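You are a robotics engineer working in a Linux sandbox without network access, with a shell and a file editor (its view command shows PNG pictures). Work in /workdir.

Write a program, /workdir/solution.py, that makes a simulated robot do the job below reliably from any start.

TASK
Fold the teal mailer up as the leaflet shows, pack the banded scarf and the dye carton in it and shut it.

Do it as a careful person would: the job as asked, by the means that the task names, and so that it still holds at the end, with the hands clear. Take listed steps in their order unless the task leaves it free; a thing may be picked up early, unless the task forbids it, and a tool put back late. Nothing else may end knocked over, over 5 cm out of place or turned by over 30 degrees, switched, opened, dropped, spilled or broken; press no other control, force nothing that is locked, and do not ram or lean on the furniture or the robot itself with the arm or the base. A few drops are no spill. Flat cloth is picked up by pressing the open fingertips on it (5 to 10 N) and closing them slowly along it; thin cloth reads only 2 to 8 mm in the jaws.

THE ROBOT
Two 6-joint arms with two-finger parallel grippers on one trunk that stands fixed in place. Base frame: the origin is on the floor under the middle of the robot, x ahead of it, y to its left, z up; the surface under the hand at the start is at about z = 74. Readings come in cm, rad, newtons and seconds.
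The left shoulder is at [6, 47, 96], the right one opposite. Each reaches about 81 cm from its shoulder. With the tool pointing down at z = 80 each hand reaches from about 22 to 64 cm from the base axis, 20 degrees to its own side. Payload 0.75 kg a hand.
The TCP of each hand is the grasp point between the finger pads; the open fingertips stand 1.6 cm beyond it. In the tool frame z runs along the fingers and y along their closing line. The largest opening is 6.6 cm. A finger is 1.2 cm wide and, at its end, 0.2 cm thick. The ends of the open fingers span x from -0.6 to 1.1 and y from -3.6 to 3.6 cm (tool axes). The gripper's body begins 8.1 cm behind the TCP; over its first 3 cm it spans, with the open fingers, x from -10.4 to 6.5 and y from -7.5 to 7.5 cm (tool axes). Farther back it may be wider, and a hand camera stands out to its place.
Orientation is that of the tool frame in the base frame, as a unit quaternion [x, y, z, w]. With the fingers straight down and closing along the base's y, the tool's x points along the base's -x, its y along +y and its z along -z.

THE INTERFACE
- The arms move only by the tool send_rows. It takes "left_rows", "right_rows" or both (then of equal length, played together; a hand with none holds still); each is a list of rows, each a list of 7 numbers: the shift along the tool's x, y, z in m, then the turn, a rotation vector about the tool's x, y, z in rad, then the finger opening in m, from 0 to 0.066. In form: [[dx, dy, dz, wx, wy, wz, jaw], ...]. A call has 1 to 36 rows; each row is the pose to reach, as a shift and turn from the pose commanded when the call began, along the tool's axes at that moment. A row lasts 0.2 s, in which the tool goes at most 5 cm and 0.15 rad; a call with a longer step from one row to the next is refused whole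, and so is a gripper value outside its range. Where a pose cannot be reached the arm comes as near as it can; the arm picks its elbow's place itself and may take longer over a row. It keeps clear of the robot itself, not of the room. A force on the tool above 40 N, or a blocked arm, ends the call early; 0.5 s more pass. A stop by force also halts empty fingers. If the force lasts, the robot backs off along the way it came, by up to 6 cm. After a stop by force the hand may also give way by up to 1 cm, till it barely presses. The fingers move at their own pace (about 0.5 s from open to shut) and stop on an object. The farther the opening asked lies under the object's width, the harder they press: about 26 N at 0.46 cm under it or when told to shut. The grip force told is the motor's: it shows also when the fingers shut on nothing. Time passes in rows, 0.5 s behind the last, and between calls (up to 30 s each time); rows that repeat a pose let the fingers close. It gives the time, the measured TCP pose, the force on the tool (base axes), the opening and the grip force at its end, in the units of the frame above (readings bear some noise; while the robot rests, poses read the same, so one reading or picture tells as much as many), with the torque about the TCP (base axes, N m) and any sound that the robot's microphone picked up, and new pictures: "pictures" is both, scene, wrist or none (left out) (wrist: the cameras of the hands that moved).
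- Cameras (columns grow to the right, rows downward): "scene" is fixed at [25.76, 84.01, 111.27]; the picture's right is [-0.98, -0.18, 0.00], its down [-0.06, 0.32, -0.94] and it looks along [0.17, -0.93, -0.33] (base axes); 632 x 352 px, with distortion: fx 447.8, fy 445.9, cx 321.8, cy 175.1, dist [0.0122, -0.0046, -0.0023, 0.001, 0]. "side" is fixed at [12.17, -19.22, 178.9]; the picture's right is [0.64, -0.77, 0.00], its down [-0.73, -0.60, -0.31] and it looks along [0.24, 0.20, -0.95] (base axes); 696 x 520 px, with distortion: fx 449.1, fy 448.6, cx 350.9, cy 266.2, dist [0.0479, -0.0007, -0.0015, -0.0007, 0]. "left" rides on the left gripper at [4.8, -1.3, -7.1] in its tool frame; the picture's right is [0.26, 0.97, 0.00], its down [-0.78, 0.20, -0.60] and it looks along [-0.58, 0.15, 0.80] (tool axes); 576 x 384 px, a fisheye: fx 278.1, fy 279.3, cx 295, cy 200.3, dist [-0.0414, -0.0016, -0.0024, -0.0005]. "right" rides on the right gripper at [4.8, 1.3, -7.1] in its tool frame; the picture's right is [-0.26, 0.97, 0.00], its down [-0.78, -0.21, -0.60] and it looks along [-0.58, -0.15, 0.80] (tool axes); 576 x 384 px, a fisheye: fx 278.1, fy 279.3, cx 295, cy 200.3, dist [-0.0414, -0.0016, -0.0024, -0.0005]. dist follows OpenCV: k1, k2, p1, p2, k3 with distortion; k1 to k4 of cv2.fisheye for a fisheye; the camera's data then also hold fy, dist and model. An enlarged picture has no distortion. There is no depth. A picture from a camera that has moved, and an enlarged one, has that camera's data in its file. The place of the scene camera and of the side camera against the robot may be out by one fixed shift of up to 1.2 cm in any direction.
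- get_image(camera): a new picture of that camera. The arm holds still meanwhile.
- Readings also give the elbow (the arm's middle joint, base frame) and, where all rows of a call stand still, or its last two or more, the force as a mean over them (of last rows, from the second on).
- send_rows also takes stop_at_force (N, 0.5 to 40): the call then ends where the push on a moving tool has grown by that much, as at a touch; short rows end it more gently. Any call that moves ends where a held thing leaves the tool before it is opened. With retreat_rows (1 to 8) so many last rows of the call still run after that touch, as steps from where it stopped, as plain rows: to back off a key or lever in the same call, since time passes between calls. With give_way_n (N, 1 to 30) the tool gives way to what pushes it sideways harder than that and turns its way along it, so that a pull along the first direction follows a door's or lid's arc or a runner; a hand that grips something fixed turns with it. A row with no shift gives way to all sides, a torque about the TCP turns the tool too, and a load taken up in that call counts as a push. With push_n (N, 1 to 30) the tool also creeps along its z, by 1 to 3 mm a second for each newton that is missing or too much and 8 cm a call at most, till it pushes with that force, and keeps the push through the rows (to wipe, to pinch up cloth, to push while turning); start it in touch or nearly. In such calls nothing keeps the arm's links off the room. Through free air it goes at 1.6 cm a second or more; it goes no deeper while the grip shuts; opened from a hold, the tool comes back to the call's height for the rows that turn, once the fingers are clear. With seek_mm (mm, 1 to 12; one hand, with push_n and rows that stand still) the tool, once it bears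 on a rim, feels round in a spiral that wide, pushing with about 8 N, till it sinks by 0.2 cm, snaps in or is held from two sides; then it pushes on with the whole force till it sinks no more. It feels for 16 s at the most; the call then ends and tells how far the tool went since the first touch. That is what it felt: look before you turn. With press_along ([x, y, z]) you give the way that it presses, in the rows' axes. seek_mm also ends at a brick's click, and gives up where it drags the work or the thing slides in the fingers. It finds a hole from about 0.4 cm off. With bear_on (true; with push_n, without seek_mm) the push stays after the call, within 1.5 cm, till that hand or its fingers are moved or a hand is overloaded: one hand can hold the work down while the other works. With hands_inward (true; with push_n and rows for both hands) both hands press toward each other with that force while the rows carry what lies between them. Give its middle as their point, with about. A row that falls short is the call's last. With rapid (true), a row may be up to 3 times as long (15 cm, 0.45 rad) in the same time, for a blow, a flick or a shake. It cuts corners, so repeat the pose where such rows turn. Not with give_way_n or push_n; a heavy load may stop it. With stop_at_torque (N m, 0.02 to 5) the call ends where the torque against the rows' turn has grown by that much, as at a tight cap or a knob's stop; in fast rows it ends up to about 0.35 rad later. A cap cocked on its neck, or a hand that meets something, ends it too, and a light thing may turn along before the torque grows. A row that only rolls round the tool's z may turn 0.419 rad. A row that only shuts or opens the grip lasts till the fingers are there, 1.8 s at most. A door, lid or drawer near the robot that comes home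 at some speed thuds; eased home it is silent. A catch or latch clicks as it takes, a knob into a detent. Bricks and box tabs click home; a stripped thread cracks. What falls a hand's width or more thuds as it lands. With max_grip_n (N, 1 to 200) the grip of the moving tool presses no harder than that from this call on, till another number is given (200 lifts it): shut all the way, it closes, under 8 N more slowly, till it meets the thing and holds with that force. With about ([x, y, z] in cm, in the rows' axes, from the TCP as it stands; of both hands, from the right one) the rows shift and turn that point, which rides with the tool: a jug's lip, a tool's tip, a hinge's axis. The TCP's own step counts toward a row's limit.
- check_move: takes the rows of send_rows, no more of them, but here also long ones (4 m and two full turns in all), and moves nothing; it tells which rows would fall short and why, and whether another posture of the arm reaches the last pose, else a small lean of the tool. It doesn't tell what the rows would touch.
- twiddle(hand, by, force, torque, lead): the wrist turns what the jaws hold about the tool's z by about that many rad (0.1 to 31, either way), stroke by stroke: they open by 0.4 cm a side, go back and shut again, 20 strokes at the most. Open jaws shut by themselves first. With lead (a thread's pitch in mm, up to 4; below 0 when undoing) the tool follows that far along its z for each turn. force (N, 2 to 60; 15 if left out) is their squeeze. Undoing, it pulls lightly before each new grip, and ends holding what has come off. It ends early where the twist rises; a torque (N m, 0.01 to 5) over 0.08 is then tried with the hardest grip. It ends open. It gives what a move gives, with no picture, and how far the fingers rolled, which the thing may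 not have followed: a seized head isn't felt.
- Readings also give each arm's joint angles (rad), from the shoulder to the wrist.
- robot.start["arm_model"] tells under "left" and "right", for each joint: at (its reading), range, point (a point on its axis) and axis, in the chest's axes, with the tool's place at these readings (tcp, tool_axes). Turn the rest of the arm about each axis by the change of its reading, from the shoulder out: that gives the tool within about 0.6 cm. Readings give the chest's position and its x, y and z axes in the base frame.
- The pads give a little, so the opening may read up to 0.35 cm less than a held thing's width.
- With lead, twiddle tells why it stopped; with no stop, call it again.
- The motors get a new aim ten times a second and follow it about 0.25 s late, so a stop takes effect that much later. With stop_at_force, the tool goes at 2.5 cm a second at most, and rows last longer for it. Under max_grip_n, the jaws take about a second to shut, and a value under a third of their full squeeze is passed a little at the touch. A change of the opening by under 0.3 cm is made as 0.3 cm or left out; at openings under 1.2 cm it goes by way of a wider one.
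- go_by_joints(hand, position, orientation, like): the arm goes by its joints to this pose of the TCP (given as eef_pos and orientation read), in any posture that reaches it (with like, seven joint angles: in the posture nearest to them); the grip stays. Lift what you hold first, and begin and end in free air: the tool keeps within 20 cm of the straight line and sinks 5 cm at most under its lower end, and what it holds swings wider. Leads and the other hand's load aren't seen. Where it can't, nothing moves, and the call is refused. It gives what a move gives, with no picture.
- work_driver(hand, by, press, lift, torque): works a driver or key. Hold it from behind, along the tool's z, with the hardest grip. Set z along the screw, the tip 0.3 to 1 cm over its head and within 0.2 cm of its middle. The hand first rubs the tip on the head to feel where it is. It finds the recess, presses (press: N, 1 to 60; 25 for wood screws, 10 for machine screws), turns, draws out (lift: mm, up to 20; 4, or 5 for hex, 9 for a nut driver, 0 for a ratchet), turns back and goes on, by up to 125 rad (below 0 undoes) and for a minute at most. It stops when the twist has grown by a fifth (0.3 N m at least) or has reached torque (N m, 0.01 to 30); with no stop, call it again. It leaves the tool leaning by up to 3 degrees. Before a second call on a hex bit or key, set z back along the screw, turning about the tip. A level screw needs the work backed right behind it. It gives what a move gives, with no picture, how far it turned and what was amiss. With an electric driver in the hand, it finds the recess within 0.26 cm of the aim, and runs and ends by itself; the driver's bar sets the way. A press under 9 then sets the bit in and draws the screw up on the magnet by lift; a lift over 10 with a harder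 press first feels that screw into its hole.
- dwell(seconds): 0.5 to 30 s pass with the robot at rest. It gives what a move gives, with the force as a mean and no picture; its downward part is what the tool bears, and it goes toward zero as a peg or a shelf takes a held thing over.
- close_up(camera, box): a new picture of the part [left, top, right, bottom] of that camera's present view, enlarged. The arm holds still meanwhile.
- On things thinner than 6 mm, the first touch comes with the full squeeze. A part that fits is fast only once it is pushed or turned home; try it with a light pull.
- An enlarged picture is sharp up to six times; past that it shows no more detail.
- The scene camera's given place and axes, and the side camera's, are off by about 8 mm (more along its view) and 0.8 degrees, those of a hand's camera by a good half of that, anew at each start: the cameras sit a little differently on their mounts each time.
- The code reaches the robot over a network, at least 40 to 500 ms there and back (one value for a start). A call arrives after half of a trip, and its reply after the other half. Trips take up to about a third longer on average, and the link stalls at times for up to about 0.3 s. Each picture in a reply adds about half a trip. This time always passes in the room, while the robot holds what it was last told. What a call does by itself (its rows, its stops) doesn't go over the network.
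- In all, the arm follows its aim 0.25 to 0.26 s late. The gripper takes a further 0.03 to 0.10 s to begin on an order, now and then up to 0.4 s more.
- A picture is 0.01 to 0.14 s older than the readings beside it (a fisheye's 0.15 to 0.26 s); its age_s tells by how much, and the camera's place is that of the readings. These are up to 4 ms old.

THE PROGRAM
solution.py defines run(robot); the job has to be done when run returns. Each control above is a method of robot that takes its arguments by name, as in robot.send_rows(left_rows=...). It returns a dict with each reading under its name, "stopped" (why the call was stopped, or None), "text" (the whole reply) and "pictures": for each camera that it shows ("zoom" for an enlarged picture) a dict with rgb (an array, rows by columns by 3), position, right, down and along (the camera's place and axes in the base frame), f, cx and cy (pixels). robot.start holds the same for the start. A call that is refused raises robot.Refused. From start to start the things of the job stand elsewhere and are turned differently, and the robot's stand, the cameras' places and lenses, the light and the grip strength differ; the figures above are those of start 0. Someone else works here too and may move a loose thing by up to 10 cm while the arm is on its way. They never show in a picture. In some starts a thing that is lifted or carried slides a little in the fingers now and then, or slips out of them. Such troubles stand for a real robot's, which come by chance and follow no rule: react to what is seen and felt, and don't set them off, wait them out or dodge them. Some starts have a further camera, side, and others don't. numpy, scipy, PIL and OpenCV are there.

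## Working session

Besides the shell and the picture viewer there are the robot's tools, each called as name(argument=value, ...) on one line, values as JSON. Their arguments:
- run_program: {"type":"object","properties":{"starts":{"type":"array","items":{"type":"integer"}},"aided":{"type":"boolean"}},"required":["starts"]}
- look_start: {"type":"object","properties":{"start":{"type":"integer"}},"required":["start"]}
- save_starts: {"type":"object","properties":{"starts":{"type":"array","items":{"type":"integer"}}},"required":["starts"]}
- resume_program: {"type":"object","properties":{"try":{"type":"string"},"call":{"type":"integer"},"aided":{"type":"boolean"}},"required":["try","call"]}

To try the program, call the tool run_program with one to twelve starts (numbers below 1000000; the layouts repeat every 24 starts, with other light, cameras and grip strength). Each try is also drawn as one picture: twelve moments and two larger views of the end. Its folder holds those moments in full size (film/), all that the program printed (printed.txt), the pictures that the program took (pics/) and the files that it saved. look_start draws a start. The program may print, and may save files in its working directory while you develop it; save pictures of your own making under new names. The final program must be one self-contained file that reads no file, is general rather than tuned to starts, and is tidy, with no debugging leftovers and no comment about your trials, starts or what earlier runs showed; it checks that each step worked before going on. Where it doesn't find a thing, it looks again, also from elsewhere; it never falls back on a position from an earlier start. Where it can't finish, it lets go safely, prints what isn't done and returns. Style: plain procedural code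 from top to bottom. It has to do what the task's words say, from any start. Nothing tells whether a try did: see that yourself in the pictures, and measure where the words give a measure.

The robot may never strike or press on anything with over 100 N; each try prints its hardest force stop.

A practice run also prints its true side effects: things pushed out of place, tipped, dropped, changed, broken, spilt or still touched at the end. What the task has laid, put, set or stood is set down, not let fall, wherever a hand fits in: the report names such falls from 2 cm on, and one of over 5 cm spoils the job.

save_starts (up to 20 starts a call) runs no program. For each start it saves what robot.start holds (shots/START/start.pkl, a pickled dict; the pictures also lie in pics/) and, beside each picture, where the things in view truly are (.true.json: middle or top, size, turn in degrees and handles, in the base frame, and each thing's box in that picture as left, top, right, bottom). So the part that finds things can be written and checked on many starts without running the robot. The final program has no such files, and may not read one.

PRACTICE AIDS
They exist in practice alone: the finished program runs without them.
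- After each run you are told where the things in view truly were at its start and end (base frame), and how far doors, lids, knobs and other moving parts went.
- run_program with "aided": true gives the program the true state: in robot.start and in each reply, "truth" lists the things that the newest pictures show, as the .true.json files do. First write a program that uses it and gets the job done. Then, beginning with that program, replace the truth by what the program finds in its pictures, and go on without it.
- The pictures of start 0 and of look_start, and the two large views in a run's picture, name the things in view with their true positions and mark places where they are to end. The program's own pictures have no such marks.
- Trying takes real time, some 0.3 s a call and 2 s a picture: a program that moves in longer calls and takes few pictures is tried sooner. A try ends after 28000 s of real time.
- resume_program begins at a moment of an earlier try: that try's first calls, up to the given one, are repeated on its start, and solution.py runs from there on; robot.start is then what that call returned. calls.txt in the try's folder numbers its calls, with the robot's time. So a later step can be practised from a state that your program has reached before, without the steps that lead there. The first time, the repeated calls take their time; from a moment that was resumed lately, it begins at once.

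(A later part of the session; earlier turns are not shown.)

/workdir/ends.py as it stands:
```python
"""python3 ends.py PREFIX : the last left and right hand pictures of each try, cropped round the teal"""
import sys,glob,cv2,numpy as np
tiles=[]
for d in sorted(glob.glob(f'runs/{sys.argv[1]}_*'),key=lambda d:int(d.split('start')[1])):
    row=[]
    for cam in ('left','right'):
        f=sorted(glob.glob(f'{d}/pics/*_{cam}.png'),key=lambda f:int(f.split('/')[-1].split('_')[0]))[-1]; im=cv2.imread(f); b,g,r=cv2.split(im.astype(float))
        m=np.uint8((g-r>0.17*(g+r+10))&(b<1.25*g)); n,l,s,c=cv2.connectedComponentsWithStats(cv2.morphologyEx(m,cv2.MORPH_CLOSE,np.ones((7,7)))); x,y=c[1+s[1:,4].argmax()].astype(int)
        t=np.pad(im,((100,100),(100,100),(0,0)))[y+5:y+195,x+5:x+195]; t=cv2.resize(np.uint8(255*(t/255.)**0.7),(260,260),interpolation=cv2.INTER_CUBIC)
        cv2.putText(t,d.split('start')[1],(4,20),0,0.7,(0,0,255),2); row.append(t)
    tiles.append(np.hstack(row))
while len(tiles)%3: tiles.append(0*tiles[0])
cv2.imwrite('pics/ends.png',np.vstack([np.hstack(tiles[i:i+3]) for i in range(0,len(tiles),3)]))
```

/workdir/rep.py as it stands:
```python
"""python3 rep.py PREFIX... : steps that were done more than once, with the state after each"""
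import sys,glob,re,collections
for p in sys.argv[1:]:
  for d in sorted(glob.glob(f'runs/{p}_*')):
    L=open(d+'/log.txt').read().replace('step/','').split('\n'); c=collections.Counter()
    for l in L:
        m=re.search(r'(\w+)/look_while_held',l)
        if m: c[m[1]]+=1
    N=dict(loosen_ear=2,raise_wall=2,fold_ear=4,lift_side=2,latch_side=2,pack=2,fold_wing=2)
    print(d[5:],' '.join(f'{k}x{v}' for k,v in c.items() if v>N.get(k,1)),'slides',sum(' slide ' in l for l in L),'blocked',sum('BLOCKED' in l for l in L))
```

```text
truly, at the end (base frame, cm): teal mailer middle [34.4, 6.5, 74.1], turned -81.0 degrees; banded scarf middle [34.1, 6.0, 75.2], turned -82.0 degrees; teal mailer inside top [34.8, 6.6, 74.3], turned -81.0 degrees; dye carton middle [33.9, 6.0, 77.1], turned -82.0 degrees; teal mailer left wall top middle [32.9, 15.4, 80.4], turned to 93.7 degrees (shut 90.0, open 0.0); teal mailer right wall top middle [35.8, -2.4, 80.4], turned to 92.1 degrees (shut 90.0, open 0.0); teal mailer left lid wing middle [33.2, 14.6, 77.9], turned to 89.0 degrees (shut 90.0, open 0.0); teal mailer left outer wall middle [32.9, 15.7, 77.3], turned to 89.6 degrees (shut 90.0, open 0.0); teal mailer left back ear middle [36.0, 15.9, 77.1], turned to 89.9 degrees (shut 90.0, open 0.0); teal mailer left inner wall middle [33.0, 15.0, 77.3], turned to 85.7 degrees (shut 90.0, open 0.0); teal mailer left front ear middle [29.8, 14.9, 77.2], turned to 89.5 degrees (shut 90.0, open 0.0); teal mailer right outer wall middle [35.9, -2.7, 77.3], turned to 89.6 degrees (shut 90.0, open 0.0); teal mailer right lid wing middle [35.8, -1.6, 77.9], turned to 90.2 degrees (shut 90.0, open 0.0); teal mailer right front ear middle [32.7, -2.9, 77.2], turned to 90.0 degrees (shut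 90.0, open 0.0); teal mailer right inner wall middle [35.8, -2.0, 77.3], turned to 87.3 degrees (shut 90.0, open 0.0); teal mailer right back ear middle [38.9, -1.9, 77.1], turned to 90.0 degrees (shut 90.0, open 0.0)
truly, parts that move: teal mailer back wall turns from 90 (shut) to 0 (open) degrees: -0 at the start, -0 to 138.9 on the way, 90.6 at the end; teal mailer left back ear turns from 90 (shut) to 0 (open) degrees: 0 at the start, -51.2 to 168.6 on the way, 89.9 at the end; teal mailer left outer wall turns from 90 (shut) to 0 (open) degrees: -0 at the start, -0 to 90.6 on the way, 89.6 at the end; teal mailer left wall top turns from 90 (shut) to 0 (open) degrees: 0 at the start, -0.7 to 99.3 on the way, 93.7 at the end; teal mailer front wall turns from 90 (shut) to 0 (open) degrees: 0 at the start, 0 to 145.2 on the way, 89.4 at the end; teal mailer lid turns from 90 (shut) to 0 (open) degrees: -0 at the start, -9.6 to 91.5 on the way, 91.5 at the end; teal mailer left front ear turns from 90 (shut) to 0 (open) degrees: -0 at the start, -20 to 165.6 on the way, 89.5 at the end; teal mailer left lid wing turns from 90 (shut) to 0 (open) degrees: 0 at the start, -3.2 to 147.7 on the way, 89 at the end
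The mailer is folded, packed and shut.
clock 1526.4

start 78: the program ran to its end; ended at 1351 s after 489 calls; force stops 0; side effects: none; picture: runs/083_start78/film.png
truly, at the start (base frame, cm): teal mailer middle [36.1, 17.7, 74.1], turned -104.0 degrees; banded scarf middle [35.8, -23.3, 75.8], turned 53.0 degrees; teal mailer inside top [36.5, 17.6, 74.3], turned -104.0 degrees; dye carton middle [43.4, -29.8, 75.8], turned 44.0 degrees; teal mailer front wall middle [27.6, 19.7, 74.1], turned to 0.0 degrees (shut 90.0, open 0.0); teal mailer right outer wall middle [33.2, 5.5, 74.1], turned to -0.0 degrees (shut 90.0, open 0.0); teal mailer right front ear middle [25.0, 8.5, 74.1], turned to -0.0 degrees (shut 90.0, open 0.0); teal mailer right wall top middle [32.4, 2.2, 74.1], turned to 0.0 degrees (shut 90.0, open 0.0); teal mailer back wall middle [44.7, 15.6, 74.1], turned to -0.0 degrees (shut 90.0, open 0.0); teal mailer right back ear middle [41.8, 4.5, 74.1], turned to 0.0 degrees (shut 90.0, open 0.0); teal mailer right inner wall middle [31.6, -1.2, 74.1], turned to 0.0 degrees (shut 90.0, open 0.0); teal mailer left front ear middle [30.4, 30.9, 74.1], turned to -0.0 degrees (shut 90.0, open 0.0); teal mailer left outer wall middle [39.0, 29.8, 74.1], turned to -0.0 degrees (shut 90.0, open 0.0); teal mailer left back ear middle [47.2, 26.8, 74.1], turned to 0.0 degrees (shut 90.0, open 0.0); teal mailer lid middle [53.1, 13.6, 74.1], turned to -0.0 degrees (shut 90.0, open 0.0); teal mailer left wall top middle [39.9, 33.2, 74.1], turned to 0.0 degrees (shut 90.0, open 0.0)
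truly, at the end (base frame, cm): teal mailer middle [36.1, 6.1, 74.1], turned -87.0 degrees; banded scarf middle [35.6, 5.8, 75.2], turned 94.0 degrees; dye carton middle [35.5, 5.6, 77.1], turned -86.0 degrees; teal mailer left wall top middle [35.6, 15.1, 80.4], turned to 94.6 degrees (shut 90.0, open 0.0); teal mailer right wall top middle [36.6, -2.9, 80.4], turned to 93.2 degrees (shut 90.0, open 0.0); teal mailer right outer wall middle [36.7, -3.3, 77.3], turned to 89.6 degrees (shut 90.0, open 0.0); teal mailer left outer wall middle [35.6, 15.4, 77.3], turned to 89.6 degrees (shut 90.0, open 0.0); teal mailer left lid wing middle [35.8, 14.3, 77.9], turned to 89.0 degrees (shut 90.0, open 0.0); teal mailer right lid wing middle [36.7, -2.1, 77.9], turned to 90.4 degrees (shut 90.0, open 0.0); teal mailer right inner wall middle [36.6, -2.5, 77.3], turned to 86.1 degrees (shut 90.0, open 0.0); teal mailer left front ear middle [32.4, 14.9, 77.2], turned to 89.5 degrees (shut 90.0, open 0.0); teal mailer left inner wall middle [35.6, 14.7, 77.3], turned to 84.7 degrees (shut 90.0, open 0.0); teal mailer right front ear middle [33.5, -3.1, 77.2], turned to 89.5 degrees (shut 90.0, open 0.0); teal mailer right back ear middle [39.7, -2.7, 77.1], turned to 89.5 degrees (shut 90.0, open 0.0); teal mailer left back ear middle [38.7, 15.3, 77.1], turned to 89.5 degrees (shut 90.0, open 0.0); teal mailer lid middle [36.2, 6.1, 80.2], turned to 91.5 degrees (shut 90.0, open 0.0)
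truly, parts that move: teal mailer front wall turns from 90 (shut) to 0 (open) degrees: 0 at the start, 0 to 145.1 on the way, 89.4 at the end; teal mailer right outer wall turns from 90 (shut) to 0 (open) degrees: -0 at the start, -0.1 to 91.1 on the way, 89.6 at the end; teal mailer right front ear turns from 90 (shut) to 0 (open) degrees: -0 at the start, -19.5 to 166.1 on the way, 89.5 at the end; teal mailer right wall top turns from 90 (shut) to 0 (open) degrees: 0 at the start, -0.8 to 98.2 on the way, 93.2 at the end; teal mailer back wall turns from 90 (shut) to 0 (open) degrees: -0 at the start, -0 to 100.1 on the way, 90.9 at the end; teal mailer right back ear turns from 90 (shut) to 0 (open) degrees: 0 at the start, -32.8 to 168.6 on the way, 89.5 at the end; teal mailer right inner wall turns from 90 (shut) to 0 (open) degrees: 0 at the start, 0 to 110.7 on the way, 86.1 at the end; teal mailer left front ear turns from 90 (shut) to 0 (open) degrees: -0 at the start, -19.8 to 167.6 on the way, 89.5 at the end
The mailer is folded, packed and shut.
clock 1350.7

start 79: the program ran to its end; ended at 1409 s after 467 calls; force stops 0; side effects: none; picture: runs/083_start79/film.png
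truly, at the start (base frame, cm): teal mailer middle [35.8, 9.8, 74.1], turned -86.0 degrees; banded scarf middle [40.0, -25.9, 75.8], turned 88.0 degrees; teal mailer inside top [36.2, 9.9, 74.3], turned -86.0 degrees; dye carton middle [50.0, -26.9, 75.8], turned 79.0 degrees; teal mailer right inner wall middle [37.3, -9.5, 74.1], turned to 0.0 degrees (shut 90.0, open 0.0); teal mailer front wall middle [27.1, 9.2, 74.1], turned to 0.0 degrees (shut 90.0, open 0.0); goods board middle [45.0, -26.4, 74.4], turned 84.0 degrees; teal mailer right wall top middle [37.0, -6.1, 74.1], turned to 0.0 degrees (shut 90.0, open 0.0); teal mailer back wall middle [44.6, 10.5, 74.1], turned to -0.0 degrees (shut 90.0, open 0.0); teal mailer left outer wall middle [34.9, 22.3, 74.1], turned to -0.0 degrees (shut 90.0, open 0.0); teal mailer left front ear middle [26.3, 20.7, 74.1], turned to -0.0 degrees (shut 90.0, open 0.0); teal mailer right outer wall middle [36.7, -2.6, 74.1], turned to -0.0 degrees (shut 90.0, open 0.0); teal mailer left wall top middle [34.6, 25.8, 74.1], turned to 0.0 degrees (shut 90.0, open 0.0); teal mailer left back ear middle [43.6, 22.0, 74.1], turned to 0.0 degrees (shut 90.0, open 0.0); teal mailer right front ear middle [28.0, -2.3, 74.1], turned to -0.0 degrees (shut 90.0, open 0.0); teal mailer right back ear middle [45.3, -1.0, 74.1], turned to 0.0 degrees (shut 90.0, open 0.0)
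truly, at the end (base frame, cm): teal mailer middle [36.2, 5.8, 74.1], turned -89.0 degrees; banded scarf middle [35.7, 5.9, 75.2], turned -89.0 degrees; teal mailer inside top [36.6, 5.8, 74.3], turned -89.0 degrees; dye carton middle [35.5, 5.5, 77.1], turned -88.0 degrees; teal mailer left wall top middle [36.0, 14.9, 80.4], turned to 93.9 degrees (shut 90.0, open 0.0); teal mailer right wall top middle [36.3, -3.2, 80.4], turned to 93.3 degrees (shut 90.0, open 0.0); teal mailer left outer wall middle [36.0, 15.2, 77.3], turned to 89.6 degrees (shut 90.0, open 0.0); teal mailer left lid wing middle [36.1, 14.1, 77.9], turned to 89.0 degrees (shut 90.0, open 0.0); teal mailer right outer wall middle [36.4, -3.5, 77.3], turned to 89.6 degrees (shut 90.0, open 0.0); teal mailer right lid wing middle [36.4, -2.4, 77.9], turned to 89.5 degrees (shut 90.0, open 0.0); teal mailer left front ear middle [32.8, 14.8, 77.2], turned to 89.5 degrees (shut 90.0, open 0.0); teal mailer left inner wall middle [36.0, 14.5, 77.3], turned to 85.4 degrees (shut 90.0, open 0.0); teal mailer right inner wall middle [36.3, -2.8, 77.3], turned to 86.0 degrees (shut 90.0, open 0.0); teal mailer right front ear middle [33.2, -3.2, 77.2], turned to 90.0 degrees (shut 90.0, open 0.0); teal mailer left back ear middle [39.1, 14.9, 77.1], turned to 89.5 degrees (shut 90.0, open 0.0); teal mailer right back ear middle [39.4, -3.1, 77.1], turned to 90.0 degrees (shut 90.0, open 0.0)
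truly, parts that move: teal mailer right inner wall turns from 90 (shut) to 0 (open) degrees: 0 at the start, 0 to 109.7 on the way, 86 at the end; teal mailer front wall turns from 90 (shut) to 0 (open) degrees: 0 at the start, 0 to 144.3 on the way, 89.3 at the end; teal mailer right wall top turns from 90 (shut) to 0 (open) degrees: 0 at the start, -0.8 to 99.1 on the way, 93.3 at the end; teal mailer back wall turns from 90 (shut) to 0 (open) degrees: -0 at the start, -0 to 97.8 on the way, 91 at the end; teal mailer left outer wall turns from 90 (shut) to 0 (open) degrees: -0 at the start, -0 to 90.6 on the way, 89.6 at the end; teal mailer left front ear turns from 90 (shut) to 0 (open) degrees: -0 at the start, -18 to 165.9 on the way, 89.5 at the end; teal mailer right outer wall turns from 90 (shut) to 0 (open) degrees: -0 at the start, -0 to 90.7 on the way, 89.6 at the end; teal mailer left wall top turns from 90 (shut) to 0 (open) degrees: 0 at the start, -0.6 to 99.3 on the way, 93.9 at the end
The mailer is folded, packed and shut.
clock 1408.5

start 80: the program ran to its end; ended at 1495 s after 484 calls; force stops 0; side effects: none; picture: runs/083_start80/film.png
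truly, at the start (base frame, cm): teal mailer middle [34.2, 2.3, 74.1], turned -36.0 degrees; banded scarf middle [52.0, -34.2, 75.8], turned -87.0 degrees; teal mailer inside top [34.4, 2.6, 74.3], turned -36.0 degrees; dye carton middle [42.0, -34.0, 75.8], turned -96.0 degrees; goods board middle [47.0, -34.1, 74.4], turned -91.0 degrees; teal mailer left outer wall middle [24.0, 9.6, 74.1], turned to -0.0 degrees (shut 90.0, open 0.0); teal mailer left front ear middle [19.8, 2.0, 74.1], turned to -0.0 degrees (shut 90.0, open 0.0); teal mailer front wall middle [29.1, -4.8, 74.1], turned to 0.0 degrees (shut 90.0, open 0.0); teal mailer left wall top middle [21.2, 11.6, 74.1], turned to 0.0 degrees (shut 90.0, open 0.0); teal mailer left back ear middle [29.9, 16.0, 74.1], turned to 0.0 degrees (shut 90.0, open 0.0); teal mailer back wall middle [39.3, 9.4, 74.1], turned to -0.0 degrees (shut 90.0, open 0.0); teal mailer left inner wall middle [18.4, 13.6, 74.1], turned to 0.0 degrees (shut 90.0, open 0.0); teal mailer right outer wall middle [44.3, -5.0, 74.1], turned to -0.0 degrees (shut 90.0, open 0.0); teal mailer left lid wing middle [35.9, 22.6, 74.1], turned to 0.0 degrees (shut 90.0, open 0.0); teal mailer lid middle [44.4, 16.4, 74.1], turned to -0.0 degrees (shut 90.0, open 0.0); teal mailer right front ear middle [38.4, -11.5, 74.1], turned to -0.0 degrees (shut 90.0, open 0.0)
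truly, at the end (base frame, cm): teal mailer middle [36.2, 5.5, 74.1], turned -88.0 degrees; banded scarf middle [35.8, 5.6, 75.2], turned 90.0 degrees; dye carton middle [35.5, 5.1, 77.1], turned 91.0 degrees; teal mailer left wall top middle [35.9, 14.6, 80.4], turned to 93.8 degrees (shut 90.0, open 0.0); teal mailer right wall top middle [36.5, -3.5, 80.4], turned to 93.1 degrees (shut 90.0, open 0.0); teal mailer left outer wall middle [35.9, 14.9, 77.3], turned to 89.6 degrees (shut 90.0, open 0.0); teal mailer left lid wing middle [36.1, 13.8, 77.9], turned to 89.0 degrees (shut 90.0, open 0.0); teal mailer right outer wall middle [36.5, -3.8, 77.3], turned to 89.6 degrees (shut 90.0, open 0.0); teal mailer right lid wing middle [36.6, -2.6, 77.9], turned to 90.5 degrees (shut 90.0, open 0.0); teal mailer left inner wall middle [35.9, 14.2, 77.3], turned to 85.6 degrees (shut 90.0, open 0.0); teal mailer left front ear middle [32.7, 14.4, 77.2], turned to 89.8 degrees (shut 90.0, open 0.0); teal mailer right inner wall middle [36.5, -3.1, 77.3], turned to 86.2 degrees (shut 90.0, open 0.0); teal mailer right front ear middle [33.3, -3.5, 77.2], turned to 90.0 degrees (shut 90.0, open 0.0); teal mailer left back ear middle [39.0, 14.6, 77.1], turned to 89.7 degrees (shut 90.0, open 0.0); teal mailer right back ear middle [39.6, -3.3, 77.1], turned to 90.1 degrees (shut 90.0, open 0.0); teal mailer lid middle [36.3, 5.5, 80.2], turned to 91.4 degrees (shut 90.0, open 0.0)
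truly, parts that move: teal mailer left outer wall turns from 90 (shut) to 0 (open) degrees: -0 at the start, -0.1 to 90.4 on the way, 89.6 at the end; teal mailer left front ear turns from 90 (shut) to 0 (open) degrees: -0 at the start, -19.2 to 165 on the way, 89.8 at the end; teal mailer front wall turns from 90 (shut) to 0 (open) degrees: 0 at the start, 0 to 144.9 on the way, 89.3 at the end; teal mailer left wall top turns from 90 (shut) to 0 (open) degrees: 0 at the start, -0.8 to 98.6 on the way, 93.8 at the end; teal mailer left back ear turns from 90 (shut) to 0 (open) degrees: 0 at the start, -22.3 to 163.5 on the way, 89.7 at the end; teal mailer back wall turns from 90 (shut) to 0 (open) degrees: -0 at the start, -0 to 100.5 on the way, 90.9 at the end; teal mailer left inner wall turns from 90 (shut) to 0 (open) degrees: 0 at the start, 0 to 109.6 on the way, 85.6 at the end; teal mailer right outer wall turns from 90 (shut) to 0 (open) degrees: -0 at the start, -0.1 to 90.7 on the way, 89.6 at the end
The mailer is folded, packed and shut.
clock 1494.5

start 81: the program ran to its end; ended at 1490 s after 507 calls; force stops 0; side effects: none; picture: runs/083_start81/film.png
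truly, at the start (base frame, cm): teal mailer middle [28.9, 26.4, 74.1], turned -90.0 degrees; banded scarf middle [42.2, -25.4, 75.8], turned -152.0 degrees; teal mailer inside top [29.3, 26.4, 74.3], turned -90.0 degrees; dye carton middle [38.1, -16.2, 75.8], turned -161.0 degrees; teal mailer left back ear middle [37.7, 37.8, 74.1], turned to 0.0 degrees (shut 90.0, open 0.0); teal mailer back wall middle [37.7, 26.3, 74.1], turned to -0.0 degrees (shut 90.0, open 0.0); teal mailer left lid wing middle [46.5, 36.7, 74.1], turned to 0.0 degrees (shut 90.0, open 0.0); teal mailer left outer wall middle [29.0, 38.9, 74.1], turned to -0.0 degrees (shut 90.0, open 0.0); teal mailer lid middle [46.4, 26.2, 74.1], turned to -0.0 degrees (shut 90.0, open 0.0); teal mailer right inner wall middle [28.8, 7.0, 74.1], turned to 0.0 degrees (shut 90.0, open 0.0); teal mailer left wall top middle [29.1, 42.4, 74.1], turned to 0.0 degrees (shut 90.0, open 0.0); teal mailer left inner wall middle [29.1, 45.8, 74.1], turned to 0.0 degrees (shut 90.0, open 0.0); teal mailer right wall top middle [28.8, 10.4, 74.1], turned to 0.0 degrees (shut 90.0, open 0.0); teal mailer right back ear middle [37.5, 14.8, 74.1], turned to 0.0 degrees (shut 90.0, open 0.0); teal mailer left front ear middle [20.4, 37.9, 74.1], turned to -0.0 degrees (shut 90.0, open 0.0); teal mailer front wall middle [20.2, 26.4, 74.1], turned to 0.0 degrees (shut 90.0, open 0.0)
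truly, at the end (base frame, cm): teal mailer middle [36.0, 5.7, 74.1], turned -85.0 degrees; banded scarf middle [35.6, 5.8, 75.2], turned 94.0 degrees; dye carton middle [35.3, 5.4, 77.1], turned 95.0 degrees; teal mailer left wall top middle [35.3, 14.7, 80.4], turned to 93.7 degrees (shut 90.0, open 0.0); teal mailer right wall top middle [36.8, -3.3, 80.4], turned to 93.6 degrees (shut 90.0, open 0.0); teal mailer right outer wall middle [36.8, -3.6, 77.3], turned to 89.6 degrees (shut 90.0, open 0.0); teal mailer left outer wall middle [35.3, 15.0, 77.3], turned to 89.6 degrees (shut 90.0, open 0.0); teal mailer left lid wing middle [35.5, 13.9, 77.9], turned to 89.6 degrees (shut 90.0, open 0.0); teal mailer right lid wing middle [36.8, -2.4, 77.9], turned to 91.4 degrees (shut 90.0, open 0.0); teal mailer left inner wall middle [35.3, 14.3, 77.3], turned to 85.6 degrees (shut 90.0, open 0.0); teal mailer right inner wall middle [36.8, -2.9, 77.3], turned to 85.7 degrees (shut 90.0, open 0.0); teal mailer right front ear middle [33.6, -3.5, 77.2], turned to 90.0 degrees (shut 90.0, open 0.0); teal mailer left front ear middle [32.1, 14.4, 77.2], turned to 89.6 degrees (shut 90.0, open 0.0); teal mailer left back ear middle [38.4, 14.9, 77.1], turned to 89.5 degrees (shut 90.0, open 0.0); teal mailer right back ear middle [39.9, -3.0, 77.1], turned to 90.0 degrees (shut 90.0, open 0.0); goods board middle [40.1, -20.8, 74.4], turned -156.0 degrees
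truly, parts that move: teal mailer left back ear turns from 90 (shut) to 0 (open) degrees: 0 at the start, -55.3 to 168.8 on the way, 89.5 at the end; teal mailer back wall turns from 90 (shut) to 0 (open) degrees: -0 at the start, -0 to 99.1 on the way, 91.1 at the end; teal mailer left lid wing turns from 90 (shut) to 0 (open) degrees: 0 at the start, -1.4 to 149.9 on the way, 89.6 at the end; teal mailer left outer wall turns from 90 (shut) to 0 (open) degrees: -0 at the start, -0.1 to 90.5 on the way, 89.6 at the end; teal mailer lid turns from 90 (shut) to 0 (open) degrees: -0 at the start, -7.7 to 91.3 on the way, 91.3 at the end; teal mailer right inner wall turns from 90 (shut) to 0 (open) degrees: 0 at the start, 0 to 110.3 on the way, 85.7 at the end; teal mailer left wall top turns from 90 (shut) to 0 (open) degrees: 0 at the start, -0.8 to 98.9 on the way, 93.7 at the end; teal mailer left inner wall turns from 90 (shut) to 0 (open) degrees: 0 at the start, 0 to 107.1 on the way, 85.6 at the end
The mailer is folded, packed and shut.
clock 1489.9

start 82: the program ran to its end; ended at 1272 s after 469 calls; force stops 0; side effects: none; picture: runs/083_start82/film.png
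truly, at the start (base frame, cm): teal mailer middle [35.9, 11.1, 74.1], turned -84.0 degrees; banded scarf middle [57.0, -16.2, 75.8], turned -71.0 degrees; teal mailer inside top [36.3, 11.2, 74.3], turned -84.0 degrees; dye carton middle [47.4, -18.8, 75.8], turned -80.0 degrees; teal mailer front wall middle [27.2, 10.2, 74.1], turned to 0.0 degrees (shut 90.0, open 0.0); teal mailer right inner wall middle [38.0, -8.2, 74.1], turned to 0.0 degrees (shut 90.0, open 0.0); teal mailer left front ear middle [26.0, 21.6, 74.1], turned to -0.0 degrees (shut 90.0, open 0.0); teal mailer left outer wall middle [34.5, 23.5, 74.1], turned to -0.0 degrees (shut 90.0, open 0.0); teal mailer right wall top middle [37.6, -4.8, 74.1], turned to 0.0 degrees (shut 90.0, open 0.0); teal mailer left wall top middle [34.1, 27.0, 74.1], turned to 0.0 degrees (shut 90.0, open 0.0); teal mailer back wall middle [44.6, 12.1, 74.1], turned to -0.0 degrees (shut 90.0, open 0.0); teal mailer right outer wall middle [37.2, -1.3, 74.1], turned to -0.0 degrees (shut 90.0, open 0.0); teal mailer right front ear middle [28.5, -1.3, 74.1], turned to -0.0 degrees (shut 90.0, open 0.0); teal mailer left back ear middle [43.2, 23.5, 74.1], turned to 0.0 degrees (shut 90.0, open 0.0); teal mailer left inner wall middle [33.7, 30.4, 74.1], turned to 0.0 degrees (shut 90.0, open 0.0); teal mailer right back ear middle [45.7, 0.6, 74.1], turned to 0.0 degrees (shut 90.0, open 0.0)
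truly, at the end (base frame, cm): teal mailer middle [35.9, 6.2, 74.1], turned -87.0 degrees; banded scarf middle [35.4, 6.1, 75.2], turned -88.0 degrees; dye carton middle [35.2, 5.7, 77.1], turned -87.0 degrees; teal mailer left wall top middle [35.4, 15.2, 80.4], turned to 93.1 degrees (shut 90.0, open 0.0); teal mailer right wall top middle [36.3, -2.8, 80.4], turned to 93.7 degrees (shut 90.0, open 0.0); teal mailer left outer wall middle [35.4, 15.5, 77.3], turned to 89.6 degrees (shut 90.0, open 0.0); teal mailer left lid wing middle [35.6, 14.4, 77.9], turned to 89.0 degrees (shut 90.0, open 0.0); teal mailer right outer wall middle [36.3, -3.2, 77.3], turned to 89.6 degrees (shut 90.0, open 0.0); teal mailer right lid wing middle [36.4, -2.0, 77.9], turned to 90.3 degrees (shut 90.0, open 0.0); teal mailer left inner wall middle [35.5, 14.8, 77.3], turned to 86.3 degrees (shut 90.0, open 0.0); teal mailer left front ear middle [32.3, 15.0, 77.2], turned to 89.5 degrees (shut 90.0, open 0.0); teal mailer right inner wall middle [36.3, -2.5, 77.3], turned to 85.7 degrees (shut 90.0, open 0.0); teal mailer left back ear middle [38.5, 15.3, 77.1], turned to 89.5 degrees (shut 90.0, open 0.0); teal mailer right back ear middle [39.4, -2.7, 77.1], turned to 90.0 degrees (shut 90.0, open 0.0); teal mailer lid middle [35.9, 6.2, 80.2], turned to 91.3 degrees (shut 90.0, open 0.0); teal mailer front wall middle [30.2, 5.9, 77.3], turned to 89.3 degrees (shut 90.0, open 0.0)
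truly, parts that move: teal mailer front wall turns from 90 (shut) to 0 (open) degrees: 0 at the start, 0 to 145.6 on the way, 89.3 at the end; teal mailer right inner wall turns from 90 (shut) to 0 (open) degrees: 0 at the start, 0 to 110.4 on the way, 85.7 at the end; teal mailer left front ear turns from 90 (shut) to 0 (open) degrees: -0 at the start, -21.2 to 165.8 on the way, 89.5 at the end; teal mailer left outer wall turns from 90 (shut) to 0 (open) degrees: -0 at the start, -0.1 to 90.4 on the way, 89.6 at the end; teal mailer right wall top turns from 90 (shut) to 0 (open) degrees: 0 at the start, -0.9 to 94.9 on the way, 93.7 at the end; teal mailer left wall top turns from 90 (shut) to 0 (open) degrees: 0 at the start, -0.7 to 98.8 on the way, 93.1 at the end; teal mailer back wall turns from 90 (shut) to 0 (open) degrees: -0 at the start, -0 to 94.7 on the way, 91 at the end; teal mailer right outer wall turns from 90 (shut) to 0 (open) degrees: -0 at the start, -0.1 to 90.7 on the way, 89.6 at the end
The mailer is folded, packed and shut.
clock 1272.1

start 83: the program ran to its end; ended at 1559 s after 562 calls; force stops 2, the hardest at 47 N; side effects: none; picture: runs/083_start83/film.png
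truly, at the start (base frame, cm): teal mailer middle [32.3, 24.7, 74.1], turned -85.0 degrees; banded scarf middle [49.0, -19.1, 75.8], turned -169.0 degrees; teal mailer inside top [32.7, 24.8, 74.3], turned -85.0 degrees; dye carton middle [47.7, -9.2, 75.8], turned -178.0 degrees; teal mailer left back ear middle [39.9, 37.0, 74.1], turned to 0.0 degrees (shut 90.0, open 0.0); teal mailer back wall middle [41.1, 25.5, 74.1], turned to -0.0 degrees (shut 90.0, open 0.0); teal mailer left lid wing middle [48.8, 36.8, 74.1], turned to 0.0 degrees (shut 90.0, open 0.0); teal mailer lid middle [49.7, 26.3, 74.1], turned to -0.0 degrees (shut 90.0, open 0.0); teal mailer right inner wall middle [34.1, 5.4, 74.1], turned to 0.0 degrees (shut 90.0, open 0.0); teal mailer left outer wall middle [31.2, 37.2, 74.1], turned to -0.0 degrees (shut 90.0, open 0.0); teal mailer right wall top middle [33.8, 8.8, 74.1], turned to 0.0 degrees (shut 90.0, open 0.0); teal mailer left wall top middle [30.9, 40.7, 74.1], turned to 0.0 degrees (shut 90.0, open 0.0); goods board middle [48.3, -14.1, 74.4], turned -173.0 degrees; teal mailer left inner wall middle [30.5, 44.1, 74.1], turned to 0.0 degrees (shut 90.0, open 0.0); teal mailer tuck flap middle [57.9, 27.1, 74.1], turned to -0.0 degrees (shut 90.0, open 0.0); teal mailer right outer wall middle [33.5, 12.3, 74.1], turned to -0.0 degrees (shut 90.0, open 0.0)
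truly, at the end (base frame, cm): teal mailer middle [35.5, 5.5, 74.1], turned -82.0 degrees; banded scarf middle [35.1, 5.7, 75.2], turned -81.0 degrees; teal mailer inside top [35.9, 5.5, 74.3], turned -82.0 degrees; dye carton middle [34.8, 5.0, 77.1], turned -79.0 degrees; teal mailer left wall top middle [34.2, 14.4, 80.4], turned to 93.2 degrees (shut 90.0, open 0.0); teal mailer right wall top middle [36.8, -3.4, 80.5], turned to 87.7 degrees (shut 90.0, open 0.0); teal mailer left lid wing middle [34.5, 13.7, 77.9], turned to 89.0 degrees (shut 90.0, open 0.0); teal mailer left outer wall middle [34.2, 14.7, 77.3], turned to 89.6 degrees (shut 90.0, open 0.0); teal mailer left inner wall middle [34.3, 14.0, 77.3], turned to 86.1 degrees (shut 90.0, open 0.0); teal mailer right outer wall middle [36.9, -3.8, 77.3], turned to 89.6 degrees (shut 90.0, open 0.0); teal mailer left back ear middle [37.3, 14.9, 77.1], turned to 89.5 degrees (shut 90.0, open 0.0); teal mailer left front ear middle [31.1, 14.0, 77.2], turned to 89.6 degrees (shut 90.0, open 0.0); teal mailer right lid wing middle [36.8, -2.6, 77.9], turned to 89.5 degrees (shut 90.0, open 0.0); teal mailer right front ear middle [33.7, -3.9, 77.2], turned to 89.7 degrees (shut 90.0, open 0.0); teal mailer right inner wall middle [36.8, -3.1, 77.4], turned to 91.7 degrees (shut 90.0, open 0.0); teal mailer right back ear middle [39.9, -3.0, 77.1], turned to 89.9 degrees (shut 90.0, open 0.0)
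truly, parts that move: teal mailer left back ear turns from 90 (shut) to 0 (open) degrees: 0 at the start, -42 to 168.3 on the way, 89.5 at the end; teal mailer back wall turns from 90 (shut) to 0 (open) degrees: -0 at the start, -0 to 102.7 on the way, 90.6 at the end; teal mailer left lid wing turns from 90 (shut) to 0 (open) degrees: 0 at the start, -2.2 to 149 on the way, 89 at the end; teal mailer lid turns from 90 (shut) to 0 (open) degrees: -0 at the start, -19.5 to 91.5 on the way, 91.5 at the end; teal mailer right inner wall turns from 90 (shut) to 0 (open) degrees: 0 at the start, 0 to 110.7 on the way, 91.7 at the end; teal mailer left outer wall turns from 90 (shut) to 0 (open) degrees: -0 at the start, -0.8 to 90.8 on the way, 89.6 at the end; teal mailer right wall top turns from 90 (shut) to 0 (open) degrees: 0 at the start, -0.6 to 95.4 on the way, 87.7 at the end; teal mailer left wall top turns from 90 (shut) to 0 (open) degrees: 0 at the start, -0.9 to 98.5 on the way, 93.2 at the end
The mailer is folded, packed and shut.
clock 1558.3
```

```bash
cd /workdir; cat runs/083_start76/log.txt | cut -c1-200; echo; grep -n "BLOCKED\|TEXT\|latch\|fold_sides" runs/083_start83/log.txt | cut -c1-230; python3 rep.py 083; python3 ends.py 083
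```

```text
[23] cal 8 0.04 (43.2,15.1,-44) err  [-0.   0.3 -0.5 -0.7  1.6  3.2] [-0.1  0.8 -1.3 -0.5  2.   3.7]
[32] slide (43.2,15.1,-44) > (39.9,18.0,-67) goal (36.5,21.0,-90)
[54] step/get_ready/stage (41.2,17.8,-63) 
[54] slide (41.2,17.8,-63) > (36.5,21.0,-90) goal (36.5,21.0,-90)
[80] step/get_ready/stage (39.6,20.4,-79) 
[80] slide (39.6,20.4,-79) > (36.5,21.0,-90) goal (36.5,21.0,-90)
[104] step/get_ready/stage (38.4,21.0,-85) 
[104] slide (38.4,21.0,-85) > (36.5,21.0,-90) goal (36.5,21.0,-90)
[127] step/get_ready/stage (38.1,21.1,-86) 
[127] slide (38.1,21.1,-86) > (36.5,21.0,-90) goal (36.5,21.0,-90)
[150] step/get_ready/stage (37.8,21.0,-86) 
[150] slide (37.8,21.0,-86) > (36.5,21.0,-90) goal (36.5,21.0,-90)
[172] step/get_ready/stage (37.6,21.1,-87) 
[172] slide (37.6,21.1,-87) > (36.5,21.0,-90) goal (36.5,21.0,-90)
[195] step/get_ready/stage (37.5,21.4,-87) 
[195] slide (37.5,21.4,-87) > (36.5,21.0,-90) goal (36.5,21.0,-90)
[217] step/get_ready/stage (37.2,21.5,-88) 
[217] BLOCKED the mailer does not slide into reach ['step:1742', 'get_ready:1598', 'stage:1366']

26:[579]   TEXT step/fold_ears/straighten_walls stopped in row 11 (right hand): the force on the tool passed its limit at 40 N (the readings are from after the stop); the commanded pose is now the measured one
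27:[579] BLOCKED stopped in row 11 (right hand): the force on the tool passed its limit at 40 N (the readings are from after th ['straighten_walls:1019', 'go:826', 'play:237']
30:[612] step/fold_sides/lift_side/look_while_held (36.6,21.5,-85) 
31:[660] step/fold_sides (36.5,21.4,-84) ro=33 rt=5 ri=24
33:[690] step/fold_sides/stage (36.7,11.2,-89) lw=-9 rfe=100
34:[705] step/fold_sides/latch_side/look_while_held (37.3,11.1,-90) 
35:[736]   TEXT step/fold_sides/latch_side/squeeze_side heard: click, click
36:[761] step/fold_sides (37.1,11.0,-88) ro=90 rt=90 ri=90 rfe=90 rbe=90 rw=4
38:[788] step/fold_sides/stage (36.6,6.2,-79) 
39:[804] step/fold_sides/lift_side/look_while_held (36.7,6.4,-79) 
40:[853] step/fold_sides (37.0,6.4,-79) lo=33 lt=6 li=21
41:[868] step/fold_sides/latch_side/look_while_held (37.0,6.6,-80) 
42:[899]   TEXT step/fold_sides/latch_side/squeeze_side heard: click, click
43:[925] step/fold_sides (36.9,6.3,-79) lo=90 lt=90 li=90 lfe=90 lbe=90
44:[925] STATE fold_sides real 1506
56:[1075] BLOCKED the hand misses the dye carton ['take_thing:1485']
62:[1132] BLOCKED the hand misses the dye carton ['take_thing:1485']
86:[1540]   TEXT step/shut_box/shut_lid stopped in row 4 (left hand): the force on the tool passed its limit at 47 N (the readings are from after the stop); the commanded pose is now the measured one
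87:[1540] BLOCKED stopped in row 4 (left hand): the force on the tool passed its limit at 47 N (the readings are from after the  ['shut_lid:1208', 'go:826', 'play:237']
083_start72  slides 5 blocked 0
083_start73  slides 6 blocked 0
083_start74 lift_sidex3 slides 1 blocked 1
083_start75 crease_back_wallx2 slides 4 blocked 0
083_start76  slides 9 blocked 1
083_start77 crease_back_wallx2 slides 5 blocked 0
083_start78  slides 6 blocked 0
083_start79  slides 4 blocked 0
083_start80  slides 5 blocked 0
083_start81 crease_back_wallx2 slides 6 blocked 0
083_start82  slides 4 blocked 0
083_start83 packx4 shut_lidx2 slides 6 blocked 4
```

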